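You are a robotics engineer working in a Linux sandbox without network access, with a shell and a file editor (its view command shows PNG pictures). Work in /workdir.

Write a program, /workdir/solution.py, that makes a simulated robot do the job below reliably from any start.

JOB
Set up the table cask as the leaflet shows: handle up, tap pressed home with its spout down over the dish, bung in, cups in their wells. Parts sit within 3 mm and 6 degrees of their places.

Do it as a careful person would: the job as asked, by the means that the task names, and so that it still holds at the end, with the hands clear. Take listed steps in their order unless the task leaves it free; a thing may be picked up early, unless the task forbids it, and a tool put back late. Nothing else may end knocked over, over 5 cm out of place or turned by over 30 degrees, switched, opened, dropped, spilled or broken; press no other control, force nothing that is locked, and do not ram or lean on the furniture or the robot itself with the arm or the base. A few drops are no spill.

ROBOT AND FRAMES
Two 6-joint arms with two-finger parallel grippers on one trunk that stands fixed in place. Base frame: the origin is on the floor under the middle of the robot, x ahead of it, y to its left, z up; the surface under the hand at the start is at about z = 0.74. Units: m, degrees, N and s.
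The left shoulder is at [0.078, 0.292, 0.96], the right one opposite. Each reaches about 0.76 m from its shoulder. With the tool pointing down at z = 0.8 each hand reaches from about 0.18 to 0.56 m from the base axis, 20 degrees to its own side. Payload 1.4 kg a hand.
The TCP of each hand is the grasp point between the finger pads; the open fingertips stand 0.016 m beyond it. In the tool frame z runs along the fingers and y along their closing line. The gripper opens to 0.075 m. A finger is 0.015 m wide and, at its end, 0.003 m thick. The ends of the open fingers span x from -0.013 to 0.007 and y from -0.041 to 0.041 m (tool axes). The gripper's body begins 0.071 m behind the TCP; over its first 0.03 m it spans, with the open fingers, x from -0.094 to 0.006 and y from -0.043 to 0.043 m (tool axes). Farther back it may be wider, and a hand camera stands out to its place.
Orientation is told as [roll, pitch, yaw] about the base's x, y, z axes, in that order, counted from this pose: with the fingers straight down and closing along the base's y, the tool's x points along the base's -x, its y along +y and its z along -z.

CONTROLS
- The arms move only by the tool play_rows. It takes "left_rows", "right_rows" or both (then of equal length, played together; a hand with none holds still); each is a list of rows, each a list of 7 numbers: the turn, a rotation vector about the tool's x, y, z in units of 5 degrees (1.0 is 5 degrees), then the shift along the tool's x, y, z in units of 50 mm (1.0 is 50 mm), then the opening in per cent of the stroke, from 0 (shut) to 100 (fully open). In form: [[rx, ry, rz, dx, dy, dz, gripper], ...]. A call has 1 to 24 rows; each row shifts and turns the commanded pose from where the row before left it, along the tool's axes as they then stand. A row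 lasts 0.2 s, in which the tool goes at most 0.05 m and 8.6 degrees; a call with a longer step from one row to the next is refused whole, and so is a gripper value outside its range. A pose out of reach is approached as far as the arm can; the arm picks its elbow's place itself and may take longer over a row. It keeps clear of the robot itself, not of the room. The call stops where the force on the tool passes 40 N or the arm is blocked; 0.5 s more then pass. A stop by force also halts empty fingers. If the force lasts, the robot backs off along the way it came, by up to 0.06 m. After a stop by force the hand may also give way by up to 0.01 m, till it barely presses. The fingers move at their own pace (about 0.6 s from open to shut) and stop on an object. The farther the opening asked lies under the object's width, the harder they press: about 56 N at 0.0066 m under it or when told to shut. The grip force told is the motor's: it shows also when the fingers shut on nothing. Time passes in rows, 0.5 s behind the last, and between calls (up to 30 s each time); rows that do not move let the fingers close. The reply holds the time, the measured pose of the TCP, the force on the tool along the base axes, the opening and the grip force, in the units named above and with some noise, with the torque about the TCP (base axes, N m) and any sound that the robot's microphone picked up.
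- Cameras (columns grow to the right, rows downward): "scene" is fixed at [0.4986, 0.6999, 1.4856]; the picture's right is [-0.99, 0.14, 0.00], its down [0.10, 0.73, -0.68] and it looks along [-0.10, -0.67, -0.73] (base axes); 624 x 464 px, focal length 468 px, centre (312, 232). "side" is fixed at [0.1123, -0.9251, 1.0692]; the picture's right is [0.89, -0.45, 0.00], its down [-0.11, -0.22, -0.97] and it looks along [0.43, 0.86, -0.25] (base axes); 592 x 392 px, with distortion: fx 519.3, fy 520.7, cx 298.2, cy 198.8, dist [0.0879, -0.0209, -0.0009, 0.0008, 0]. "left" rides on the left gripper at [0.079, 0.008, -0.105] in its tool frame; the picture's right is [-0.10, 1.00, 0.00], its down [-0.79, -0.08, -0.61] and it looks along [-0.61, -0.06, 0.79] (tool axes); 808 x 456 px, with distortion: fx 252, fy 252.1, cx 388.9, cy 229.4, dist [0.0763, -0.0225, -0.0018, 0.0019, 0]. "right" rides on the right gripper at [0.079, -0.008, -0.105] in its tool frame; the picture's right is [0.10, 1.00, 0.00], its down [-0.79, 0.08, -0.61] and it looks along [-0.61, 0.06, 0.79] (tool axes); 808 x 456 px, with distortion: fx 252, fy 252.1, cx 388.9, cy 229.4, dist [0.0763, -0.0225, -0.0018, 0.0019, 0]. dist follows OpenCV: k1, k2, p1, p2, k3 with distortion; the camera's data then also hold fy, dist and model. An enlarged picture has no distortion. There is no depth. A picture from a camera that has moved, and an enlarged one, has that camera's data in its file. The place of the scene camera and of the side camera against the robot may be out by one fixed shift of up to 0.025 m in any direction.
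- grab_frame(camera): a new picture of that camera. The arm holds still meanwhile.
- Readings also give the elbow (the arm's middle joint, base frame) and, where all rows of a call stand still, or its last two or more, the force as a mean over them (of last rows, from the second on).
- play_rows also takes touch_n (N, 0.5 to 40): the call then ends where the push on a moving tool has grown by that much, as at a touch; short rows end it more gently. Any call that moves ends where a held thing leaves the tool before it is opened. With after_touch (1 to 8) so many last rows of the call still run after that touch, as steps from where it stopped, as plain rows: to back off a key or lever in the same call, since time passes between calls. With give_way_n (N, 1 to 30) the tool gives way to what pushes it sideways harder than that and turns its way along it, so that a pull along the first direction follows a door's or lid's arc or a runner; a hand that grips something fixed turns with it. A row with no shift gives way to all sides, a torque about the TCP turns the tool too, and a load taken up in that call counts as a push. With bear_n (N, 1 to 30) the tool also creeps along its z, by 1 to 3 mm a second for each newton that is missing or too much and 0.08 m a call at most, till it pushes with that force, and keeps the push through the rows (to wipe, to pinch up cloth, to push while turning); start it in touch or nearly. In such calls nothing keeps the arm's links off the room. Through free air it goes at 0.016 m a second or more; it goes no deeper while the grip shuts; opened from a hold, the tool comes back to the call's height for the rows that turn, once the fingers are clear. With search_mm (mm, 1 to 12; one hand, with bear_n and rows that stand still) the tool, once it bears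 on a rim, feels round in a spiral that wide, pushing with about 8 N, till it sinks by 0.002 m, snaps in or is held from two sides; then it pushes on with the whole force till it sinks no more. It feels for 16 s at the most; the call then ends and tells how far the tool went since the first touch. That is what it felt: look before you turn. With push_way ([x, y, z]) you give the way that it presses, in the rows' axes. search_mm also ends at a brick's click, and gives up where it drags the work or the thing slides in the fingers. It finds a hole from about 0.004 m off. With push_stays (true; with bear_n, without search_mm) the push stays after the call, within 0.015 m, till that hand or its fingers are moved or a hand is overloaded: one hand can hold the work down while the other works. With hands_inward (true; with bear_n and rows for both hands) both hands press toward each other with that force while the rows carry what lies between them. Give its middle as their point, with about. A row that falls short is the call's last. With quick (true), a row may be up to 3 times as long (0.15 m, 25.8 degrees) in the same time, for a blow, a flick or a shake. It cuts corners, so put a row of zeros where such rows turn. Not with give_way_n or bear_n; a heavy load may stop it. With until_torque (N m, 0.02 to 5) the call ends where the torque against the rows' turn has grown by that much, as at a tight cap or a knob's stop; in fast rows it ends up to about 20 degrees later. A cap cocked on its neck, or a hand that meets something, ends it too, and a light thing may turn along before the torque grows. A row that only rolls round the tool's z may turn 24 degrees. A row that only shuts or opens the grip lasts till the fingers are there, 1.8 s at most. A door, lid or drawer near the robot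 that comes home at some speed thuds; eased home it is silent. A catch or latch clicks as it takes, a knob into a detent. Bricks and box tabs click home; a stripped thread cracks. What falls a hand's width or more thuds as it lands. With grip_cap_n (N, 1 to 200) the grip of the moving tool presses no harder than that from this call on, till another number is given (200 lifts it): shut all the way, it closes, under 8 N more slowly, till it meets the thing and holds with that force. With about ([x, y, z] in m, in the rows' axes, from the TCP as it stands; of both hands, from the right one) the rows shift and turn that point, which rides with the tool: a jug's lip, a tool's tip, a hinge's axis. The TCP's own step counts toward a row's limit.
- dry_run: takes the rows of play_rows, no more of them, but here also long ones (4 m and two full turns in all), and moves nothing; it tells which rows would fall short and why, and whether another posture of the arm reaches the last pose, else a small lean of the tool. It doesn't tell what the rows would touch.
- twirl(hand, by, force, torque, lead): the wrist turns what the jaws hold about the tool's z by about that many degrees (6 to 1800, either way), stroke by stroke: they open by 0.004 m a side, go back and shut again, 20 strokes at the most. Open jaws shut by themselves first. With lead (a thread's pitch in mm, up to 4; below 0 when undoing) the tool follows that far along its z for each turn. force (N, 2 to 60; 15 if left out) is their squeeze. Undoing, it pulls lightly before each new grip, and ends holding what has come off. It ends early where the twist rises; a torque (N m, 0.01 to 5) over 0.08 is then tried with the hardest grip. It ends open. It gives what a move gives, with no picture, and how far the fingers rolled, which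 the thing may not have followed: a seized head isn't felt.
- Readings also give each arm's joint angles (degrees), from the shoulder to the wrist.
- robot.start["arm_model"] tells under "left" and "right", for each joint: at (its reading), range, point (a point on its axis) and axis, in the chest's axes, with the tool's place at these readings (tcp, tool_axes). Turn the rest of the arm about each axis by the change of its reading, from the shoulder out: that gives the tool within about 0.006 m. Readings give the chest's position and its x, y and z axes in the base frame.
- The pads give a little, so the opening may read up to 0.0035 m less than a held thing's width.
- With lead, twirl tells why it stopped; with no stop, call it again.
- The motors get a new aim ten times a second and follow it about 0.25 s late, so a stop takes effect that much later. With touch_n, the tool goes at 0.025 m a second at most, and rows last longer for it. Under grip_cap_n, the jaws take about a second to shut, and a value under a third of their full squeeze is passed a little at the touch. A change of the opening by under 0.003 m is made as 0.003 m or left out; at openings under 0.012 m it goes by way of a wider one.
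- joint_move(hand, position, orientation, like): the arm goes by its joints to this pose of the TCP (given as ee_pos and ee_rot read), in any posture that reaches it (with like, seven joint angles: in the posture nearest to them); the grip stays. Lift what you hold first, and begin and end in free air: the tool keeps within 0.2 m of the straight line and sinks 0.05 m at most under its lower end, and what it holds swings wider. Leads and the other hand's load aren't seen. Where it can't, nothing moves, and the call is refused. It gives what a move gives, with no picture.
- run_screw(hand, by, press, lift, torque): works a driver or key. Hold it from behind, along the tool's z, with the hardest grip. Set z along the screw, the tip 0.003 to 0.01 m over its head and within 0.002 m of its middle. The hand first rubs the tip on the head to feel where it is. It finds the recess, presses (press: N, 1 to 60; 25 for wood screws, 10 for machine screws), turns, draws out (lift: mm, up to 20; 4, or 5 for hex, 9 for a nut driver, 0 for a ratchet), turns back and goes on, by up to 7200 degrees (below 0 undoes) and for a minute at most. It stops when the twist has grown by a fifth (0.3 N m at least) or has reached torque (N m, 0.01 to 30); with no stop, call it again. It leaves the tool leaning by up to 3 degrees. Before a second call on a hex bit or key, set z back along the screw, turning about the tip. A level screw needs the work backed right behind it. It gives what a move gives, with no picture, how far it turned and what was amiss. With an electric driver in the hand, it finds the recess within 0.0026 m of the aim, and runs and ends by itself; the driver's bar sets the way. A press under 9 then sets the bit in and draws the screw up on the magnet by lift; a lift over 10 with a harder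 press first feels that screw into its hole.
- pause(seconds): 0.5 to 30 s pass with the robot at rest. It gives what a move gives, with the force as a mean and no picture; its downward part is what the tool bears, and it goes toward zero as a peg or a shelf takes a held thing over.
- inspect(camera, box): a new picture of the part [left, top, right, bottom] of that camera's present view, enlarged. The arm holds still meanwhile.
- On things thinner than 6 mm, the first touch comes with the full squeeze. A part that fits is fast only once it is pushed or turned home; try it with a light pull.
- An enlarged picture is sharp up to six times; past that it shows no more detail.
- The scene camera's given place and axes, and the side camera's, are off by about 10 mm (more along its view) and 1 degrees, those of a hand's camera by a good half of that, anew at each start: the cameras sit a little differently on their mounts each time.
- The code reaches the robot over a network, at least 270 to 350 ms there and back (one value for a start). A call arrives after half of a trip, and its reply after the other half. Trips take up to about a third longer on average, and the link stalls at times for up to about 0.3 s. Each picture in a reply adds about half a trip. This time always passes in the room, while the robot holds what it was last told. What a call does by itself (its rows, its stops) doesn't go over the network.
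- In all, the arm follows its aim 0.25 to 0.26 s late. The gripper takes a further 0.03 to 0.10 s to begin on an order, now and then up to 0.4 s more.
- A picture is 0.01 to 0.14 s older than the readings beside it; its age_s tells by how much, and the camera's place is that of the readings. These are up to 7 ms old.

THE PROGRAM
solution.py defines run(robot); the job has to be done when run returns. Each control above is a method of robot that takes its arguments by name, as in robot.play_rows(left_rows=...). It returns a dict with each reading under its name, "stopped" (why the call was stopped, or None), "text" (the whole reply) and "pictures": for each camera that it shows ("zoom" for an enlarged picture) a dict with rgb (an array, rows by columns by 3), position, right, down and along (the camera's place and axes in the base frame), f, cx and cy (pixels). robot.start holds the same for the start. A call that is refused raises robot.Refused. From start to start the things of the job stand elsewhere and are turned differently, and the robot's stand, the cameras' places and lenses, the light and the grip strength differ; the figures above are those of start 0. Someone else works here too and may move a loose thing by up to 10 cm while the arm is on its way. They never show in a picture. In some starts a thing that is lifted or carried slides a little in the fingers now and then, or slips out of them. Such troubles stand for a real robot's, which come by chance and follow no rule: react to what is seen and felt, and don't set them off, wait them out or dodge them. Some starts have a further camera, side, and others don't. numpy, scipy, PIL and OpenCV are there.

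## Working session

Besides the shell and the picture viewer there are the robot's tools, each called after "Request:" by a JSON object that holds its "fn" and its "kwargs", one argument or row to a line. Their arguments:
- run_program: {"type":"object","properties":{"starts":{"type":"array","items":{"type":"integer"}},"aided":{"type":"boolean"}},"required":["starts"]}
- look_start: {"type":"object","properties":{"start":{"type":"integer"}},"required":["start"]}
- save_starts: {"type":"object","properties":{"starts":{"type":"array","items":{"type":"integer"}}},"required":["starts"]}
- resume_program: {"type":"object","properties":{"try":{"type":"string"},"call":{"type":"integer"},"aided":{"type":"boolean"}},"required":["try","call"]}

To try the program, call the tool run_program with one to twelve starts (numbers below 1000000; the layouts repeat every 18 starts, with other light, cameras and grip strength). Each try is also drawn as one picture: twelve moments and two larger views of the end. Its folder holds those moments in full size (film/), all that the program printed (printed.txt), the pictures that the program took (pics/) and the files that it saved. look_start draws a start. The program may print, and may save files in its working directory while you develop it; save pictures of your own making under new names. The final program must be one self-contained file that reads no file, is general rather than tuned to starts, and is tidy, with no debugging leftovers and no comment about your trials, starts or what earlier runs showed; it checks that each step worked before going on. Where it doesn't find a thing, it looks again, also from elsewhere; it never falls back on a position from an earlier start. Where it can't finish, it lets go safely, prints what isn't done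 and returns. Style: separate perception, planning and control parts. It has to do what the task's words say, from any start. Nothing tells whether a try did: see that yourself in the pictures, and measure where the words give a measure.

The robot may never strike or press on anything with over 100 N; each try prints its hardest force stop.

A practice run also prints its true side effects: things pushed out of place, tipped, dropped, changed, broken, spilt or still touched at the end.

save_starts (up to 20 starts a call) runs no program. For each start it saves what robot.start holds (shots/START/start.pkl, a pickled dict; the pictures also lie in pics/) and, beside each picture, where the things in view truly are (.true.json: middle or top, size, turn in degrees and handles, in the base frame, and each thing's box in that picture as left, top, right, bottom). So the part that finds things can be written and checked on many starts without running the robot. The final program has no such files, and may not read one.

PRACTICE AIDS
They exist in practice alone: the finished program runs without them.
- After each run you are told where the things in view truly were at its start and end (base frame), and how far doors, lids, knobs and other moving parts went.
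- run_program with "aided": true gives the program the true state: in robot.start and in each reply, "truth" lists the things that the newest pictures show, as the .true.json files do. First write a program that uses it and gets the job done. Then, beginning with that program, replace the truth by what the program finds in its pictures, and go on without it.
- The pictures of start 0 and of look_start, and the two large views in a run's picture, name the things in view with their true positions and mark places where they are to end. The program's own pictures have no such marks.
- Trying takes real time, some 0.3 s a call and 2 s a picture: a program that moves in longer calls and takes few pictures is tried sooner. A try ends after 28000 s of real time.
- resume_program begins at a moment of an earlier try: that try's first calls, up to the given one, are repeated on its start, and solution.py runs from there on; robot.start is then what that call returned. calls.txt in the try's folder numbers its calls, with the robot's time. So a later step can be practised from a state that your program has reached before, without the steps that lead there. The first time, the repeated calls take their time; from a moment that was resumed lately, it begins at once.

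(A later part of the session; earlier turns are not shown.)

```bash
cd /workdir; cat src/74_hands.py src/64_plan.py
```

```text
# ======================================================================================
# Control: taking, carrying, seating and leaving things
# ======================================================================================

FEELING_GRIP = 6
GRIP_FORCES = {CUP: 30, DISH: 30}
TOW_GRIPS = {PLINTH: 200, RACK: 12}
TOW_LEAD = np.array([2.5, 2, 2, 4, 6, 6]) * DEG
STAND_OFF = 9 * MM
ASTRAY = 0.1


class Hands:
    def __init__(self, robot, world, eyes, planner):
        self.world, self.eyes, self.planner = world, eyes, planner
        self.arms = {limb: Arm(robot, world, limb) for limb in world.limbs}

    def way(self, limb, q):
        """A close-set path through free air to the true joint angles q."""
        load = [apply(inverse(limb.T) @ thing.T, thing.kind.points) for thing in self.world.riders(limb)]
        nodes = route(Space(self.world, limb), limb.q, q, limb.opening, np.concatenate(load) if load else None,
                      self.planner.rng, steady=limb.held is self.world.one(CASK))
        if nodes is None:
            raise Trouble('no way there')
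        return np.concatenate([nodes[:1]] + [np.linspace(a, b, 2 + int(joint_distance(a, b) / (15 * MM)))[1:]
                                             for a, b in zip(nodes, nodes[1:])])

    def travel(self, limb, q):
        self.arms[limb].go(self.way(limb, q))

    def draw_near(self, limb, q, thing):
        """Travels to q by a loose thing, with a look before the hand comes low and near enough to knock it."""
        path = self.way(limb, q)
        near = within_reach(limb, path, thing, ASTRAY)
        self.arms[limb].go(path[:max(near.argmax(), 1)] if near.any() else path)
        if near.any():
            self.see(thing)
            self.travel(limb, q)

    def park(self, limb):
        q = self.planner.park(limb)
        if joint_distance(limb.q, q) > 30 * MM:
            self.travel(limb, q)

    def see(self, thing, **options):
        """Measures a thing. Raises Strayed if it, or a large one near it, is not at its place."""
        for other in self.eyes.look(thing, **options):
            if other in self.eyes.look(other):
                raise Strayed(other)

    def check_cradle(self):
        """Measures the cask and the saddles, which may have given way."""
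        things = [self.world.one(CASK), *self.world.all(SADDLE)]
        for thing in things:
            thing.loosen(2, 4)
        for thing in things:
            self.see(thing)

    def grasp(self, thing, move, force=200):
        """Shuts the jaws on a thing; on a light one softly at first, so that a miss doesn't send it flying."""
        limb = move.limb
        arm = self.arms[limb]

        def tool(back):
            return shift(move.take_way * back) @ thing.T @ move.grasp

        arm.jaws(move.opening)
        if thing.base is None:
            self.draw_near(limb, arm.angles_for(tool(BACK_OFF)), thing)
            thing.loosen(1, 3)
        else:
            self.travel(limb, arm.angles_for(tool(BACK_OFF)))
        self.see(thing)
        if not thing.limb and far_apart(move.start, thing.T, 20 * MM, 12 * DEG):
            raise Trouble(f'the {thing.kind.name} has moved')
        arm.exit = move.take_way
        arm.glide(tool(0.4 * BACK_OFF))
        self.see(thing, cameras=[self.world.hand_cameras[limb]])
        arm.glide(tool(0))
        arm.settle(tool(0), 2 * MM)
        light = thing.base is None and 0 < thing.kind.mass < CASK.mass
        for squeeze, play in [(FEELING_GRIP, 3.5 * MM)] * light + [(force, 1.3 * MM)]:
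            arm.jaws(0, squeeze)
            arm.rest()
            if not max(0.7 * move.width - 6 * MM, 0.8 * MM) < limb.opening < move.width + play:
                raise Strayed(thing)

    def pick(self, thing, move):
        """Takes a thing from where it is, which may be the other hand."""
        limb, giver = move.limb, thing.limb
        arm = self.arms[limb]
        if not giver:
            self.park(self.world.other(limb))
        thing.widths_tried.append(move.width)
        self.grasp(thing, move, GRIP_FORCES.get(thing.kind, 200))
        if giver:
            self.arms[giver].jaws(giver.opening + 2 * JAW_ROOM + 2 * MM)
        thing.set_on(limb)
        thing.loosen(1.5, 3)
        arm.gripped = limb.opening
        arm.exit = giver.T[:3, 2] if giver else Z
        if tips_over(thing.kind, thing.T, move.grasp):
            arm.follow(arm.angles_for(thing.T @ TIPPING @ inverse(thing.place.value)), BRISK)
            arm.exit = None
        else:
            arm.withdraw(LIFT)
        if giver:
            self.park(giver)
        self.see(thing)

    def release(self, limb, way, base=None):
        """Opens the hand and draws it back; what it held now rests on base, or on the table."""
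        arm, thing = self.arms[limb], limb.held
        if thing:
            thing.set_on(limb if base is None else base)
            thing.loosen(1, 2)
            thing.set_on(base)
        arm.exit = way
        arm.jaws(limb.opening + 2 * JAW_ROOM + 2 * MM)
        arm.withdraw(BACK_OFF)

    def check_grip(self, thing, move):
        self.see(thing, spot=move.goal[:3, 3])
        if far_apart(inverse(move.grasp), thing.place.value, 4 * MM, 7 * DEG):
            raise Trouble(f'the {thing.kind.name} has slid in the fingers')

    def put_down(self, thing, move, by_sight=True):
        """Leaves a held thing on the table, or holds it out for the other hand."""
        limb = thing.limb
        arm = self.arms[limb]
        poses = [shift(Z * LIFT) @ move.goal]
        if tips_over(thing.kind, move.goal, move.grasp):
            poses = move.goal @ TIPPING[::-1]

        def tools(poses):
            return poses @ inverse(thing.place.value)

        self.park(self.world.other(limb))
        self.travel(limb, arm.angles_for(tools(move.goal if move.in_air else poses[0])))
        if move.in_air:
            return self.see(thing)
        if by_sight:
            self.check_grip(thing, move)
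        arm.exit = Z
        arm.follow(arm.angles_for(tools(poses)), BRISK)
        arm.glide(tools(at(0, 0, -3) @ move.goal), GENTLE)
        arm.relax()
        self.release(limb, move.leave_way)
        if by_sight:
            self.see(thing)

    def tow(self, base, handle, move):
        """Slides a base over the table by the thing handle, which is the base itself or stands in it."""
        limb = move.limb
        arm = self.arms[limb]
        self.park(self.world.other(limb))
        self.grasp(handle, move, TOW_GRIPS[base.kind])
        goal = move.goal @ inverse(handle.T) @ base.T
        held = inverse(limb.T) @ base.T
        lead = np.zeros(6)
        for share in (0.5, 1, 1):
            q = arm.angles_for(part_way(base.T, goal, share) @ inverse(held))
            with contextlib.suppress(Blocked):
                arm.follow([q + lead], GENTLE)
            lead = np.clip(lead + 0.8 * (q - limb.q), -TOW_LEAD, TOW_LEAD)
            arm.relax()
            T = limb.T @ held
            base.put(shift(*T[:2, 3], TABLE_Z) @ spin(Z, yaw_of(T)), (3, 3, 0.5), (0.5, 0.5, 3))
            self.see(base)
            held = inverse(limb.T) @ base.T
            if not far_apart(base.T, goal, 5 * MM, 2.5 * DEG):
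                break
        self.release(limb, move.leave_way)
        base.loosen(1, 1)
        self.see(base)


class Seating:
    """Puts the thing that a hand holds into its seat."""

    def __init__(self, hands, thing, seat, move):
        self.hands, self.thing, self.seat, self.move = hands, thing, seat, move
        self.limb = thing.limb
        self.arm = hands.arms[self.limb]
        self.place = inverse(seat.base.T) @ shift(-seat.up * seat.loose) @ move.goal

    def tool(self, height):
        return shift(self.seat.up * height) @ self.seat.base.T @ self.place @ inverse(self.thing.place.value)

    @property
    def tip(self):
        return apply(self.thing.place.value, self.seat.tip)

    @property
    def height(self):
        return self.seat.height(self.thing)

    def see(self):
        self.hands.see(self.thing, spot=apply(self.seat.T, self.seat.tip))

    def fumble(self, reason):
        self.thing.fumbled = True
        return Trouble(f'the {self.thing.kind.name} {reason}')

    def approach(self):
        self.hands.travel(self.limb, self.arm.angles_for(self.tool(LIFT)))
        self.hands.check_grip(self.thing, self.move)
        if far_apart(self.move.goal, self.seat.base.T @ self.place, 20 * MM, 8 * DEG):
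            raise Trouble(f'the {self.seat.base.kind.name} has moved')
        self.arm.exit = self.seat.up

    def enter(self):
        """Lines the thing up before the mouth of its seat and leads it a little way in."""
        arm, seat = self.arm, self.seat
        arm.glide(self.tool(seat.depth + STAND_OFF))
        for _ in range(6):
            if arm.line_up(self.tool(seat.depth), self.tip, -seat.up, STAND_OFF, seat.slack) > 5 * MM:
                raise self.fumble('cannot be lined up')
            self.hands.check_grip(self.thing, self.move)
            if arm.line_up(self.tool(seat.depth), self.tip, -seat.up, STAND_OFF, seat.slack, 0) < 1.3 * seat.slack:
                break
        arm.advance(self.tip, -seat.up, self.height - max(seat.depth - 4 * MM, 0))

    def look_after_push(self):
        self.thing.loosen(0.3, 1)
        self.seat.base.loosen(0.5, 0.4)
        self.see()

    def push_home(self):
        """Presses ever harder while the thing goes in. Tells whether it got far enough."""
        seat, height = self.seat, np.inf
        self.arm.snapped = False
        for force in seat.forces:
            self.arm.press(self.tool(0), self.tip, -force * seat.up)
            self.arm.relax()
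            self.look_after_push()
            before, height = height, self.height
            home = height < seat.loose / 2 + 0.6 * MM and not seat.tight
            stuck = height > seat.depth - 1.5 * MM or height > max(before - 0.4 * MM, seat.loose + 2.5 * MM)
            if home or stuck or self.arm.snapped:
                break
        return height < seat.loose + 1.8 * MM

    def feel_rim(self):
        """A thing that did not go in stands on the rim, which tells how far it is along the cameras' view."""
        seat, thing = self.seat, self.thing
        if seat.depth and 0.5 * MM < self.height - seat.rim < 3 * MM:
            thing.loosen(2, 1.5)
            guess = (seat.base.guess() @ seat.place).inverse() @ thing.guess()
            up = np.r_[guess.T[2, :3], 0, 0, 0] / (0.1 * MM)
            thing.filter.learn(guess, shift((seat.rim - self.height) * Z) @ guess.T, np.outer(up, up))
            self.see()

    def check(self):
        if self.seat.kind in (CASK, TAP):
            self.hands.check_cradle()
        self.hands.see(self.thing)
        self.seat.lodge(self.thing)

    def run(self):
        self.hands.park(self.hands.world.other(self.limb))
        self.approach()
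        for _ in range(4):
            self.enter()
            if self.push_home() or self.seat.tight and self.height < self.seat.depth - 4 * MM:
                self.hands.release(self.limb, self.move.leave_way, self.seat.base)
                return self.check()
            self.feel_rim()
        raise self.fumble('does not go in')


class Tapping(Seating):
    """Presses the tap home while the other hand holds the cask down in its saddles and against it."""

    RAMP = np.r_[np.arange(1, 7) / 6, np.ones(10), np.arange(5, -1, -1) / 6][:, None]
    SHAKES = np.pad(SHAKING[:10], ((6, 6), (0, 0)))

    def __init__(self, hands, thing, seat, move):
        super().__init__(hands, thing, seat, move)
        self.cask, self.cradle = seat.base, seat.needs[0]
        self.helper = hands.arms[hands.world.other(self.limb)]
        self.hold = hands.planner.hold(self.helper.limb, thing)

    def push_home(self):
        """Pushes ever harder till the tap snaps in. Each push ebbs within its call, as a lasting one is stopped."""
        arm, helper, seat = self.arm, self.helper, self.seat
        held_at = helper.limb.q
        counter = counter_force(self.cask.T, helper.limb.T)
        most = most_force(helper.limb, held_at, counter)
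        arm.snapped = False
        for force in seat.forces:
            q = arm.angles_for(self.tool(max(self.height - 1 * MM, 0)), self.tip)
            try:
                arm.play(arm.aims(q, 0, -self.RAMP * force * seat.up, self.tip) + self.SHAKES, helper,
                         helper.aims(held_at, 0, self.RAMP * min(force - 2.5, most) * counter - 3 * Z, PAD))
            except Blocked:
                most *= 0.9
            self.look_after_push()
            if arm.snapped or self.cradle.errors(self.cask)[0] > 22 * MM or force > 10 and self.height > 5 * MM:
                return arm.snapped
        return self.height < 0.6 * MM

    def run(self):
        hands = self.hands
        if self.hold is None:
            raise Stumped('no way to hold the cask')
        hands.park(self.limb)
        hands.grasp(self.cask, self.hold)
        self.cask.loosen(1, 1)
        hands.see(self.cask)
        self.approach()
        for _ in range(3):
            self.enter()
            if self.push_home():
                break
            if not self.cradle.holds(self.cask, 3):
                raise Trouble('the cask gives way')
        else:
            raise self.fumble('does not go in')
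        hands.release(self.limb, self.move.leave_way, self.cask)
        self.helper.relax()
        hands.release(self.helper.limb, self.hold.leave_way)
        self.check()


class Stop:
    """A pose on a thing's way, with each arm's Stations for bringing it there and for taking it on.

    In the air, giver holds the thing at the joint angles q.
    """

    def __init__(self, T, bring, take, cost=0.0, giver=None, q=None):
        self.T, self.bring, self.take, self.cost, self.giver, self.q = T, bring, take, cost, giver, q

    def least(self, grasps):
        return min(((take.costs + grasps.costs).min() for take in self.take.values()), default=np.inf)


class OneGrasp:
    """Stands for Stations where only the grasp k is of use."""

    def __init__(self, T, grasps, k):
        self.tools, self.ways = T @ grasps.tools, np.zeros((len(grasps.costs), 3))
        self.costs = np.where(np.arange(len(grasps.costs)) == k, 0, np.inf)


class Move:
    """One carry: an arm takes a thing with the grasp k at one stop and leaves it at the next.

    via are the stops between the first and the last one of the whole chain.
    """

    def __init__(self, limb, grasps, k, chain, cost):
        self.limb, self.cost, self.via, self.in_air = limb, cost, chain[1:-1], bool(chain[1].giver)
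        self.width, self.opening = grasps.widths[k], grasps.openings[k]
        take, bring = chain[0].take[limb], chain[1].bring[limb]
        self.start = chain[0].T
        self.grasp, self.take_way = inverse(self.start) @ take.tools[k], take.ways[k]
        self.goal, self.leave_way = bring.tools[k] @ inverse(self.grasp), bring.ways[k]


def counter_force(T, tools):
< truncated 24 characters >h tools on the cask at T bear a unit push on the tap and keep the cask from tipping."""
    points = (inverse(T) @ tools @ shift(PAD))[..., :3, 3]
    return T[:3, 2] - np.multiply.outer((points[..., 1] - TAP_SEAT[1, 3]) / (112 * MM - points[..., 2]), Z)


def most_force(limb, q, force):
    """How many times a force the soft arm can put forth before it lags so far that it is stopped."""
    frames = limb.frames(q)
    J = jacobian(frames, (frames[..., 6, :, :] @ shift(PAD))[..., :3, 3])
    lags = np.einsum('...ij,...i->...j', J[..., :3, :], force) / STIFFNESS
    turned = norm(np.einsum('...ij,...j->...i', J[..., 3:, :], lags))
    room = np.where(lags > 0, JOINT_HIGH - q, q - JOINT_LOW) + np.sign(lags) * limb.zero.value + 2 * DEG
    return np.minimum(42 * DEG / turned, (np.minimum(room, 28 * DEG) / (abs(lags) + 1e-9)).min(-1))


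class Planner:
    TABLE_COST = 4
    HANDOVER_COST = 8
    FUMBLE_COST = 25

    def __init__(self, world):
        self.world = world
        self.rng = np.random.default_rng(0)

    def park(self, limb):
        """Joint angles that keep an arm out of the other's way."""
        return np.array([-limb.sign * 75, -15, 100, 80, 0, 0]) * DEG

    def space(self, limb, without=()):
        """An arm's space while the other one is parked."""
        return Space(self.world, limb, without, self.park(self.world.other(limb)))

    def viewpoint(self, limb, point):
        """Joint angles at which the hand points at a spot of the table from well above all things."""
        places = self.rng.uniform((0.24, point[1] - 0.2, 1.0), (0.5, point[1] + 0.2, 1.12), (400, 3))
        tools = frame(point - places, np.cross(Z, places - limb.root[:3, 3]), places)
        q = limb.solve(tools)
        fine = limb.margin(q) > 5 * DEG
        if not fine.any():
            return None
        free = Space(self.world, limb).clearance(q[fine], STROKE) >= FAR
        return q[fine][free][np.argmin(tools[fine][free, 2, 2])] if free.any() else None

    def stop(self, thing, T, grasps, up=Z, cost=0.0):
        stations = {limb: Stations(self.space(limb, [thing]), thing.kind, T, grasps, up,
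                                   len(grasps.costs) - 1 if limb is thing.limb else None)
                    for limb in self.world.limbs}
        return Stop(T, stations, stations, cost)

    def hold(self, limb, tap):
        """The Move by which an arm takes hold of the seated cask, well away from the tap's place."""
        cask = self.world.one(CASK)
        grasps = clear_of(cask_holds(), cask, self.world.riders(cask))
        stations = Stations(self.space(limb, [cask, tap]), CASK, cask.T, grasps, lift=0)
        k = np.flatnonzero(np.isfinite(stations.costs))
        if not len(k):
            return None
        q = limb.solve(stations.tools[k])
        balls = ball_centres(limb.frames(q))
        room = (norm(balls - apply(cask.T @ TAP_SEAT, [0, 0.03, 0.12])) - BALL_RADII).min(1)
        weakness = np.maximum(23 - most_force(limb, q, counter_force(cask.T, stations.tools[k])), 0)
        costs = stations.costs[k] + grasps.costs[k] + 60 * np.maximum(0.16 - room, 0) + 0.7 * weakness
        return Move(limb, grasps, k[costs.argmin()], [Stop(cask.T, {limb: stations}, {limb: stations})] * 2,
                    costs.min())

    def seat_stop(self, thing, seat, grasps):
        """The stop at a seat. One arm has the tap by its barrel while the other holds the cask."""
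        if seat.kind is not TAP:
            return self.stop(thing, shift(seat.up * seat.loose) @ seat.T, grasps, seat.up)
        stations = {}
        for limb in self.world.limbs:
            hold = self.hold(self.world.other(limb), thing)
            if hold:
                space = Space(self.world, limb, [thing], hold.limb.solve(hold.goal @ hold.grasp), [hold.width])
                stations[limb] = Stations(space, TAP, seat.T, grasps, seat.up,
                                          len(grasps.costs) - 1 if limb is thing.limb else None)
                most = np.nan_to_num(most_force(limb, limb.solve(stations[limb].tools), -seat.up))
                weakness = 3 * (1 - grasps.tools[:, 2, 2] ** 2) + 0.6 * np.maximum(42 - most, 0)
                stations[limb].costs += np.where(grasps.widths > 14 * MM, hold.cost + weakness, np.inf)
        return Stop(seat.T, stations, stations)

    def handover(self, thing, grasps, k, giver, q):
        """The stop where the giver, at the joint angles q, holds a thing out with the grasp k."""
        tool = giver.frames(q)[6]
        T = tool @ inverse(grasps.tools[k])
        taker = self.world.other(giver)
        space = Space(self.world, taker, [thing], q, [grasps.widths[k], grasps.openings[k]])
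        return Stop(T, {giver: OneGrasp(T, grasps, k)},
                    {taker: Stations(space, thing.kind, T, grasps, tool[:3, 2])}, self.HANDOVER_COST, giver, q)

    def stands(self, thing, count):
        """So many ways to stand a thing down, drawn from those not far from how it is turned now."""
        stands = np.array(thing.kind.stands)
        turns = angle_between(stands[:, 2, :3], thing.T[2, :3])
        turns[abs(stands[:, 2, 2] - stands[turns.argmin(), 2, 2]) > 0.5] = np.inf
        return stands[np.argmin(turns + self.rng.uniform(0, 100 * DEG, (count, len(stands))), 1)]

    def table_poses(self, thing, goal, haste=1, rest=None):
        """Poses on free parts of the table: first the roomy ones and, with haste, those on the way."""
        kind, count = thing.kind, 3000
        rests = self.stands(thing, count) if rest is None else rest[None]
        side = 0.55 - kind.radius / 2
        spots = np.c_[self.rng.uniform((0.22 + 0.7 * kind.radius, -side), (0.66, side), (count, 2)), np.full(count, TABLE_Z)]
        poses = (shift(spots) @ spin(Z, self.rng.uniform(0, 2 * np.pi, count))
                 @ shift(-apply(rests, kind.middle[None])[:, 0] * [1, 1, 0]) @ rests)
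        room = np.clip(1.5 * (0.21 - abs(spots[:, 0] - 0.45)) + 0.06, 0, 0.12)
        for other in self.world.known():
            if not other.goes_with(thing):
                local = apply(inverse(other.T), spots + 20 * MM * Z)
                room = np.min([room] + [solid.distance(local) for solid in other.kind.solids], 0)
        detour = norm(spots - thing.middle) + norm(spots - goal[:3, 3])
        poses = poses[np.argsort((0.3 + 0.7 * haste) * detour - 5 * room + self.rng.uniform(0, 0.5, count))]
        return poses[self.space(self.world.limbs[0], [thing]).solid_gap(poses, kind.points) > 20 * MM]

    def table_stops(self, thing, poses, grasps):
        return (self.stop(thing, T, grasps, cost=self.TABLE_COST) for T in poses)

    def promising(self, thing, poses, grasps, last):
        """Those of the poses, the best first, at which a thing can be had in a way that suits the stop last."""
        best = np.full(len(poses), np.inf)
        for limb, bring in last.bring.items():
            space, wanted = self.space(limb, [thing]), bring.costs + grasps.costs
            for k in np.argsort(wanted + self.rng.uniform(0, 6, len(wanted)))[:16]:
                costs = np.where(wanted[k] + 2 < best, 0, np.inf)
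                if tips_over(thing.kind, poses[0], grasps.tools[k]):
                    for tilted in TIPPING[::-4]:
                        costs = rate(space, poses @ tilted @ grasps.tools[k], grasps.widths[k], costs)
                costs = rate(space, poses @ grasps.tools[k], grasps.openings[k], costs)
                best = np.minimum(best, costs + wanted[k])
        order = np.argsort(best + self.rng.uniform(0, 3, len(best)))
        yield from poses[order[np.isfinite(best[order])]]

    def air_stops(self, thing, grasps, stops):
        """Handovers from grasps that can be had at one of the stops to grasps that suit the goal."""
        givers = [(limb, take.costs + grasps.costs) for stop in stops if stop is not stops[1]
                  for limb, take in stop.take.items() if np.isfinite(take.costs).any()]
        while givers and thing.kind is not CASK:
            giver, costs = givers[int(len(givers) * self.rng.uniform() ** 3)]
            taker = self.world.other(giver)
            wanted = stops[1].bring[taker].costs if taker in stops[1].bring else np.zeros(len(costs))
            k, j = (np.argmin(c + self.rng.uniform(0, 5, len(c)))
                    for c in (costs, np.where(np.isfinite(wanted), wanted, 99) + grasps.costs))
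            tools = pose(Rotation.random(300, self.rng).as_matrix(),
                         self.rng.uniform((0.3, -0.08, 0.92), (0.5, 0.08, 1.1), (300, 3)))
            q = giver.solve(tools)
            met = tools @ inverse(grasps.tools[k]) @ grasps.tools[j]
            ease = np.minimum(giver.margin(q), taker.margin(taker.solve(met)))
            q = q[np.argmax(ease)]
            if ease.max() > 8 * DEG and self.space(giver, [thing]).clearance(q[None], STROKE)[0] >= FAR:
                yield self.handover(thing, grasps, k, giver, q)
            else:
                yield Stop(None, {}, {})

    def first_stop(self, thing):
        """The thing's grasps, the one that holds it now being the last, and the stop where it is.

        A sort of grasp that has been tried again and again grows dearer.
        """
        grasps = clear_of(grasps_of(thing.kind), thing, self.world.riders(thing))
        if thing.kind is CASK and thing.tumbled:
            grasps = grasps + rolled_cask_grasps()
        tried = np.sum(abs(grasps.widths[:, None] - thing.widths_tried) < 3.5 * MM, 1)
        grasps = Grasps(grasps.tools, grasps.widths, grasps.costs + np.maximum(tried - 1, 0) * 1.5, grasps.holds)
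        holder = thing.limb
        if not holder:
            first = self.stop(thing, thing.T, grasps)
            if (thing.kind.radius < SMALL or thing.kind is SADDLE and not thing.base) and first.least(grasps) > 13:
                grasps = sum((askew(self.space(limb, [thing]), thing, grasps, self.rng)
                              for limb in self.world.limbs), grasps)
                first = self.stop(thing, thing.T, grasps)
            return grasps, first
        grasps = grasps + Grasps([inverse(thing.place.value)], [holder.opening + 2 * MM], 0, 0.2)
        first = self.handover(thing, grasps, len(grasps.costs) - 1, holder, holder.q)
        first.take[holder] = first.bring[holder]
        return grasps, first

    def next_move(self, thing, seat, before=None):
        """The first carry of the cheapest chain that brings a thing to a seat, or None.

        The stops of the Move before are tried first.
        """
        grasps, first = self.first_stop(thing)
        stops = [first, self.seat_stop(thing, seat, grasps)]
        if thing.fumbled and thing.limb in stops[1].bring:
            stops[1].bring[thing.limb].costs[-1] += self.FUMBLE_COST
        floor = stops[0].least(grasps) + stops[1].least(grasps)
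        if not np.isfinite(floor):
            return None
        for stop in before.via if before else ():
            if not stop.giver:
                stops.append(self.stop(thing, stop.T, grasps, cost=stop.cost))
            else:
                unlike = norm((stop.T @ grasps.tools - stop.giver.frames(stop.q)[6]).reshape(-1, 16))
                for k in {unlike.argmin(), len(unlike) - 1 if stop.giver is thing.limb else unlike.argmin()}:
                    stops.append(self.handover(thing, grasps, k, stop.giver, stop.q))

        def carries(a, b):
            return {limb: a.take[limb].costs + b.bring[limb].costs + grasps.costs + b.cost + 0.1
                    for limb in a.take if limb in b.bring}

        def more_stops():
            poses = self.table_poses(thing, seat.T)
            roomy = self.table_stops(thing, poses, grasps)
            apt = self.table_stops(thing, self.promising(thing, poses, grasps, stops[1]), grasps)
            yield itertools.islice(roomy, 12)
            while True:
                yield itertools.chain(itertools.islice(apt, 8), itertools.islice(roomy, 6),
                                      itertools.islice(self.air_stops(thing, grasps, stops), 20))

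        batches = more_stops()
        known = {}
        for batch in range(12):
            for a, b in itertools.product(stops, stops):
                if (a, b) not in known:
                    known[a, b] = min((c.min() for c in carries(a, b).values()), default=np.inf)
            lengths = np.array([[known[a, b] for b in stops] for a in stops])
            total, after = dijkstra(lengths.T, indices=1, return_predecessors=True)
            if total[0] < max(floor + 8 + 5 * batch, before.cost if before else 0):
                break
            stops += list(next(batches))
        if after[0] < 0:
            return None
        chain = [0]
        while chain[-1] != 1:
            chain.append(after[chain[-1]])
        limb, costs = min(carries(first, stops[chain[1]]).items(), key=lambda item: item[1].min())
        return Move(limb, grasps, costs.argmin(), [stops[k] for k in chain], total[0])

    def move_aside(self, thing, rest=None):
        """The Move that leaves a thing on a free and handy part of the table, or None.

        A held thing that can't be stood there is brought down just as it hangs in the fingers.
        """
        grasps, first = self.first_stop(thing)
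        moves = []
        for count, stop in enumerate(self.table_stops(thing, self.table_poses(thing, thing.T, 0, rest)[:120], grasps)):
            for limb in [thing.limb] if thing.limb else self.world.limbs:
                costs = (first.take[limb].costs + stop.bring[limb].costs + grasps.costs
                         + 2 * min(stop.least(grasps), 50))
                if np.isfinite(costs.min()):
                    moves.append(Move(limb, grasps, costs.argmin(), [first, stop], costs.min()))
            if len(moves) > 12 or moves and count > 40:
                break
        if not moves and thing.limb and rest is None:
            hanging = frame(-Z, Y) @ thing.place.value
            lowest = min(apply(hanging, thing.kind.points)[:, 2].min(), -FINGERTIP - 1 * MM)
            return self.move_aside(thing, shift(-lowest * Z) @ hanging)
        return min(moves, key=lambda move: move.cost, default=None)

    def pick_cost(self, thing):
        grasps, first = self.first_stop(thing)
        return first.least(grasps)

    def shut_in(self, seats):
        """The small things that will be hard to take when the cask lies in its saddles."""
        small = [thing for thing in self.world.known() if thing.kind.radius < SMALL and not thing.base]
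        with self.world.imagined():
            for thing, seat in zip([*self.world.all(SADDLE), self.world.one(CASK)],
                                   [seat for seat in seats if seat.kind in (SADDLE, CASK)]):
                thing.mount(seat.base, seat.place, 1, 1)
            later = {thing: self.pick_cost(thing) for thing in small}
        return [thing for thing in small if later[thing] > 15 or later[thing] > max(self.pick_cost(thing) + 3, 9)]
```

```bash
cd /workdir; cat src/62_grasps.py src/63_seats.py; ls src/7*
```

```text
# ======================================================================================
# Planning: grasps, and the moves that bring a thing to its seat
# ======================================================================================

JAW_ROOM = 8 * MM
BACK_OFF = 50 * MM
LIFT = 36 * MM


class Grasps:
    """Ways to hold a thing: poses of the tool in the thing's frame, widths of the jaws, costs,
    and the torques that they bear well."""

    def __init__(self, tools, widths, costs, holds):
        self.tools, self.widths = np.asarray(tools), np.asarray(widths)
        self.costs, self.holds = (np.broadcast_to(a, self.widths.shape) for a in (costs, holds))
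        self.openings = np.minimum(self.widths + 2 * JAW_ROOM, STROKE)

    def __add__(self, other):
        return Grasps(*(np.concatenate([a, b]) for a, b in zip(self.arrays(), other.arrays())))

    def __getitem__(self, index):
        return Grasps(*(a[index] for a in self.arrays()))

    def arrays(self):
        return self.tools, self.widths, self.costs, self.holds


def pinches(kind, point, across, widths, depth, best, cost, hold=0.2):
    """Grasps that close along across on a point, which lies depth beyond the TCP.

    All lengths are in millimetres. best is the direction that the fingers should rather point in.
    A grasp costs more if a small miss would bring the fingers onto another part of the thing.
    """
    tilts = np.arange(-180, 180, 9) * DEG
    pad = at(min(0, 0.45 * depth - 5), 0, depth)
    flips = spin(Z, np.array([0] if kind.round else [0, np.pi]))
    square = frame(best - across * (across @ best), across, np.array(point) * MM)
    tools = (square @ spin(Y, tilts)[:, None] @ flips @ inverse(pad)).reshape(-1, 4, 4)
    gap = body_gap(kind.solids, np.eye(4))
    found = np.full(len(tools), np.nan)
    for width in np.arange(widths[-1], widths[0] - 0.1, -1) * MM:
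        found[hand_gap(gap, tools, width) > -0.6 * MM] = width
    costs = cost + 0.5 * np.repeat(tilts, len(flips)) ** 2
    grasps = Grasps(tools, found, costs, hold)[np.isfinite(found)]
    snags = -np.min([hand_gap(gap, grasps.tools @ at(*miss), grasps.widths)
                     for miss in ((2.5, 0, 0), (-2.5, 0, 0), (0, 0, 2))], 0)
    grasps.costs = grasps.costs + np.maximum(snags / MM - 0.9, 0)
    return grasps[hand_gap(gap, grasps.tools, grasps.openings) > 1.6 * MM]


def about_z(degrees):
    return turn(Z * degrees * DEG) @ X


@functools.cache
def cask_holds():
    """Grasps by which a hand holds the seated cask against the tap."""
    rows = [((0, y, 32), turn(Y * a * DEG) @ X, [24], 11, -Y, (y - 56) / 5)
            for y in (57, 59, 61) for a in range(0, 180, 15)]
    rows += [((0, 82, z), about_z(a), [15.6], 4, turn(Z * a * DEG) @ -Y, 5 + abs(a) / 30 + (z - 78) / 10)
             for z in (78, 86) for a in (-45, -30, -15, 0, 15, 30, 45)]
    return functools.reduce(Grasps.__add__, (pinches(CASK, *row) for row in rows))


@functools.cache
def rolled_cask_grasps():
    """Grasps from beside the handle, for a cask that has rolled over."""
    rows = [((0, 82, 84), about_z(a), [15.6], 9, turn(Z * a * DEG) @ -Y, abs(a) / 25)
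            for a in (*range(-120, -44, 15), *range(45, 121, 15))]
    return functools.reduce(Grasps.__add__, (pinches(CASK, *row) for row in rows))


@functools.cache
def tow_grasps(kind):
    """Grasps by which a hand slides the plinth, or the rack by one of its saddles."""
    if kind is SADDLE:
        rows = [((x, 0, z), turn(X * a * DEG) @ Y, [12, 22], 7, -Z, abs(a) / 3 + x / 50)
                for x, z in ((0, 36), (26, 44)) for a in range(-20, 21, 5)]
        return functools.reduce(Grasps.__add__, (pinches(SADDLE, *row) for row in rows))
    walls = [((np.sign(x) * 123, y), X, 1) for x, y in CUP_WELLS] + [((0, -103.7), Y, 0)]
    tools = [at(*point, PLINTH_TOP - 7.5) @ frame(-Z, side * across) @ spin(Y, tilt * DEG) @ at(-1, 0, -15)
             for point, across, _ in walls for side in (1, -1) for tilt in (-20, -10, 0, 10, 20)]
    return Grasps(tools, np.full(len(tools), 13.5 * MM), np.repeat([wall[2] for wall in walls], 10), 1)


def off_the_key(grasps):
    """The tap's grasps, those on its barrel dearer where a miss would shut the jaws on the key's ends."""
    key = body_gap(TAP.solids[-1:], np.eye(4))
    room = np.min([hand_gap(key, grasps.tools @ at(x, 0, 1), grasps.widths) for x in np.linspace(-3, 3, 5)], 0)
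    on_barrel = abs(grasps.widths - 18 * MM) < 1 * MM
    return Grasps(grasps.tools, grasps.widths, grasps.costs + on_barrel * np.maximum(2 - 0.7 * room / MM, 0),
                  grasps.holds)


@functools.cache
def grasps_of(kind):
    rows = {
        SADDLE: [((x, 0, z), Y, [12], depth, -Z, cost) for x, z, depth, cost in (
            (0, 33, 4, 0), (26, 41, 4, 0.3), (41, 58, 4, 0.8), (45, 65, 9, 1.5))]
        + [((0, 0, 17), Z, [54], depth, Y, cost) for depth, cost in ((10, 3), (13, 4.5))],
        CASK: [((0, 82, z), about_z(a), [15.6], 4, turn(Z * a * DEG) @ -(Y + Z), abs(a) / 40 + (z - 80) / 40)
               for z in (82, 92, 102) for a in (-30, -15, 0, 15, 30)]
        + [((0, -20, z), about_z(a), [24], 11, -Z, (z - 146) / 3 + 3 * about_z(a)[0] ** 2, 0.05)
           for z in (146, 147.5, 149) for a in range(0, 180, 15)],
        TAP: [((0, 0, z), about_z(a), [18], depth, -Z, depth / 8)
              for z in (10, 13) for depth in (7, 9.5) for a in (30, 45, 60, 80, 100, 120, 135, 150)]
        + [((0, y, 34), about_z(a), [18], depth, -Z, abs(a) / 30 - y / 8)
           for y, depth in ((0, 6), (0, 9), (-3, 8)) for a in (-30, -15, 0, 15, 30)]
        + [((x, 19, 28), Z, [4.3], 11, -Y, 0.5) for x in (-8, 0, 8)]
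        + [((0, 0, 37), about_z(a), [18], 11, -Z, 3) for a in (80, 100)]
        + [((0, -0.6, 28), about_z(a), [47, 49], 11, -Z, 9) for a in (80, 90, 100)]
        + [((0, 0, 14.5), Z, [51], 9, -Y, 1.5)],
        DISH: [((0, 0, 18), X, [48], 10, -Z, 0), ((0, 0, 11), X, [48], 7, -Z, 0.5)],
        CUP: [((0, 0, z), X, [40, 45], depth, -Z, cost) for z, depth, cost in ((40, 3, 0), (42, 8, 0.3), (43, 11, 1.5))],
        BUNG: [((0, 0, z), X, [22], depth, -Z, cost) for z, depth, cost in ((23, 9, 0), (24.5, 11, 1))]
        + [((0, 0, 5), X, [12.5], 11, Z, 1)],
    }[kind]
    grasps = functools.reduce(Grasps.__add__, (pinches(kind, *row) for row in rows))
    return off_the_key(grasps) if kind is TAP else grasps


def clear_of(grasps, thing, riders):
    """The grasps of a thing that keep off what it bears."""
    for rider in riders:
        gap = body_gap(rider.kind.solids, inverse(thing.T) @ rider.T)
        grasps = grasps[hand_gap(gap, grasps.tools, grasps.openings) > 3 * MM]
    return grasps


def askew(space, thing, grasps, rng, count=20000):
    """The grasps, turned a little, that best fit into an arm's space; each round varies the best of the last.

    The thing turns to suit as the jaws shut.
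    """
    kind, grasps = thing.kind, grasps[rng.integers(len(grasps.costs), size=count)]
    square = thing.T @ kind.same[rng.integers(len(kind.same), size=count)] @ grasps.tools @ shift(PAD)
    changes = rng.uniform(-1, 1, (count, 4)) * rng.uniform(0.2, 1, (count, 4))
    for jolt in (0.4, 0.25, 0.12, 0):
        leans = turn(changes[:, :3] * 28 * DEG)
        tools = shift(abs(changes[:, 3:]) * 1.5 * MM * Z) @ square @ pose(leans) @ shift(-PAD)
        off = np.arccos(leans[:, 1, 1]) / (24 * DEG)
        turned = Grasps(inverse(thing.T) @ tools, grasps.widths + 5 * MM * off, grasps.costs + 1 + 8 * off, grasps.holds)
        q = space.limb.solve(tools)
        margins = space.limb.margin(q)
        k = np.flatnonzero((margins > -4 * DEG) & (tools[:, 2, 2] < -0.2))
        gaps = np.minimum(space.clearance(q[k], turned.openings[k]),
                          hand_gap(body_gap(kind.solids, thing.T), tools[k], turned.openings[k]))
        lack = np.maximum(2 - gaps / MM, 0) + 2 * np.maximum(0.5 - margins[k] / DEG, 0)
        k = k[np.argsort(turned.costs[k] + effort(q[k], np.maximum(margins[k], 0), gaps) + 3 * lack)]
        k = k[distinct(tools[k], np.eye(3) * 0.1, (0.5 + 3 * jolt) * 10 * MM, 40)]
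        if not jolt or not len(k):
            return turned[k]
        k = np.repeat(k, 50)
        grasps, square, changes = grasps[k], square[k], changes[k]
        jolts = jolt * rng.normal(size=changes.shape) * (np.arange(len(k)) % 50 > 0)[:, None]
        changes = np.clip(changes + jolts, -1, 1)


def effort(q, margins, gaps):
    """The cost of working at joint angles so near to their limits and to other things."""
    return (10 / (1 + margins / (2 * DEG)) + 0.4 * np.sum(q[:, 3:] ** 2 * [0.3, 1, 0.3], 1)
            + 8 * MM / np.maximum(gaps, 1.2 * MM))


def tips_over(kind, T, grasp):
    """Whether this is the upright cask held by its handle, which would swing in the jaws if lifted."""
    return (kind is CASK and T[2, 2] > 0.9) & (grasp[..., 1, 3] > 45 * MM)


def dangles(kind, T, grasp):
    """Whether this is the cask held by its tap boss, which bears it only while it hangs upright."""
    return (kind is CASK and T[2, 2] < 0.9) & (grasp[..., 1, 3] < 10 * MM)


def tipping_poses():
    """Poses, from its upright one, of the cask that is tipped over on the table and then lifted."""
    turns = at(0, 0, 70) @ spin(X, np.linspace(9, 72, 8) * DEG) @ at(0, 0, -70)
    poses = shift(np.outer(2 * MM - apply(turns, CASK.points)[..., 2].min(1), Z)) @ turns
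    return np.r_[poses, [shift(Z * LIFT) @ poses[-1]]]


TIPPING = tipping_poses()


def rate(space, tools, openings, costs, least=1.2 * MM, own_gap=None):
    """The costs, raised to those of having the tool at these poses with more than the least gaps."""
    costs, openings, least = (np.array(np.broadcast_to(a, len(tools)), float) for a in (costs, openings, least))
    k = np.flatnonzero(np.isfinite(costs))
    q = space.limb.solve(tools[k])
    margins = space.limb.margin(q)
    costs[k[margins <= 0]] = np.inf
    k, q, margins = k[margins > 0], q[margins > 0], margins[margins > 0]
    if len(k):
        gaps = space.clearance(q, openings[k])
        if own_gap:
            gaps = np.minimum(gaps, hand_gap(own_gap, tools[k], openings[k]))
        costs[k] = np.maximum(costs[k], np.where(gaps > least[k], effort(q, margins, gaps), np.inf))
    return costs


class Stations:
    """For each grasp, the best way for one arm to take or leave a thing at the pose T.

    The thing comes and goes along up. The open hand comes and goes along ways. costs are infinite
    where there is no way. held is the grasp that the arm has already, which may come closer to things.
    """

    def __init__(self, space, kind, T, grasps, up=Z, held=None, lift=LIFT):
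        def each(values):
            return np.tile(values, len(kind.same))

        count = len(grasps.costs)
        tools = ((T @ kind.same)[:, None] @ grasps.tools).reshape(-1, 4, 4)
        openings, widths = each(grasps.openings), each(grasps.widths)
        least = each(np.where(np.arange(count) == held, -0.5 * MM, 1.2 * MM))
        costs = rate(space, tools, openings, each(np.where(dangles(kind, T, grasps.tools), np.inf, 0)), least)
        for share in (1, 0.5):
            costs = rate(space, shift(up * lift * share) @ tools, widths, costs, least)
        levers = norm((apply(T, kind.middle) - tools[:, :3, 3])[:, :2])
        tipped = each(tips_over(kind, T, grasps.tools))
        if tipped.any():
            if space.solid_gap(T @ TIPPING[2::2], kind.points).min() < 6 * MM:
                costs[tipped] = np.inf
            for tilted in T @ TIPPING[2::2]:
                costs[tipped] = rate(space, tilted @ grasps.tools[tipped], widths[tipped], costs[tipped], least[tipped])
            levers[tipped] = 0
        ways = np.zeros((len(tools), 3))
        best = np.full(len(tools), np.inf)
        for rise in (0, 1, 9):
            way = unit(rise * Z - tools[:, :3, 2])
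            tried = np.where(costs + 0.1 * rise ** 0.5 < best - 0.2, costs + 0.1 * rise ** 0.5, np.inf)
            for share in (1, 0.5, 0.25):
                tried = rate(space, shift(way * BACK_OFF * share) @ tools, openings, tried, least,
                             body_gap(kind.solids, T))
            ways[tried < best], best = way[tried < best], np.minimum(tried, best)
        best += (levers * kind.mass * norm(GRAVITY) / each(grasps.holds)) ** 2
        pick = best.reshape(-1, count).argmin(0) * count + np.arange(count)
        self.tools, self.ways, self.costs = tools[pick], ways[pick], best[pick]


class Seat:
    """The place on the thing base where the leaflet wants a thing of some kind.

    The thing's point tip goes in first. It meets the rim at the height rim, and is guided for the length
    depth. It has to meet its place within slack, and takes one of the forces to go home. The hand may
    let go of it when it is loose above its place.
    """

    FITS = {  # tip, rim, depth, slack, loose (millimetres), forces
        SADDLE: (-10, 10, 9, 0.6, 2, (5, 10, 16)),
        DISH: (0, 11, 11, 0.8, 3, (2, 4)),
        CASK: (70, 0, 0, 0.9, 0, (3,)),
        TAP: (-11, 11, 10, 0.5, 0, (4, 8, 12, *range(16, 45, 3))),
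        BUNG: (0, 11, 10, 0.6, 0, (5, 10)),
        CUP: (0, 11, 11, 0.9, 3, (2, 4)),
    }
    SHIFT, TURN = 2.2 * MM, 4.5 * DEG

    def __init__(self, kind, base, place, needs=()):
        self.kind, self.base, self.place, self.needs = kind, base, place, needs
        *lengths, self.forces = self.FITS[kind]
        tip, self.rim, self.depth, self.slack, self.loose = np.array(lengths) * MM
        self.tip = tip * Z
        self.tight = kind in (TAP, BUNG)

    @property
    def T(self):
        return self.base.T @ self.place

    @property
    def up(self):
        """The way out of the seat."""
        return self.base.T[:3, 2] if self.kind is CASK else self.T[:3, 2]

    def height(self, thing):
        return (apply(thing.T, self.tip) - apply(self.T, self.tip)) @ self.up

    def errors(self, thing):
        """How far a thing is shifted and turned from this place; a shift that the seat rules out counts less."""
        T = inverse(self.T) @ thing.T
        off = apply(T, self.kind.middle) - self.kind.middle
        if self.depth:
            off *= 0.4, 1 if self.kind is SADDLE else 0.4, 1 if off[2] > 0 else 0.4
        turned = angle_between(T[:3, 2], Z) if self.kind.round else norm(pose_twist(T @ self.kind.same)[:, 3:]).min()
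        return norm(off), turned

    def holds(self, thing, leeway=1):
        shifted, turned = self.errors(thing)
        return (thing.known and thing.kind is self.kind and not thing.limb
                and shifted < leeway * self.SHIFT and turned < leeway * self.TURN)

    def lodge(self, thing):
        """Ties a thing to this seat's hole if it was measured well within it."""
        if self.depth and self.holds(thing, 0.75):
            thing.lodge(self.place)


def leaflet_steps(world):
    """The seats in the leaflet's order; among seats of a kind, those farthest from the robot first."""
    plinth, cask = world.one(PLINTH), world.one(CASK)

    def on_plinth(kind, places):
        return sorted((Seat(kind, plinth, place) for place in places), key=lambda seat: -seat.T[0, 3])

    saddles, dish = on_plinth(SADDLE, SADDLE_SEATS), Seat(DISH, plinth, DISH_SEAT)
    cradle = Seat(CASK, plinth, CASK_SEAT, saddles)
    return (saddles + [dish, cradle, Seat(TAP, cask, TAP_SEAT, [cradle]), Seat(BUNG, cask, BUNG_SEAT, [cradle])]
            + on_plinth(CUP, CUP_SEATS))
src/70_arm.py
src/74_hands.py
```

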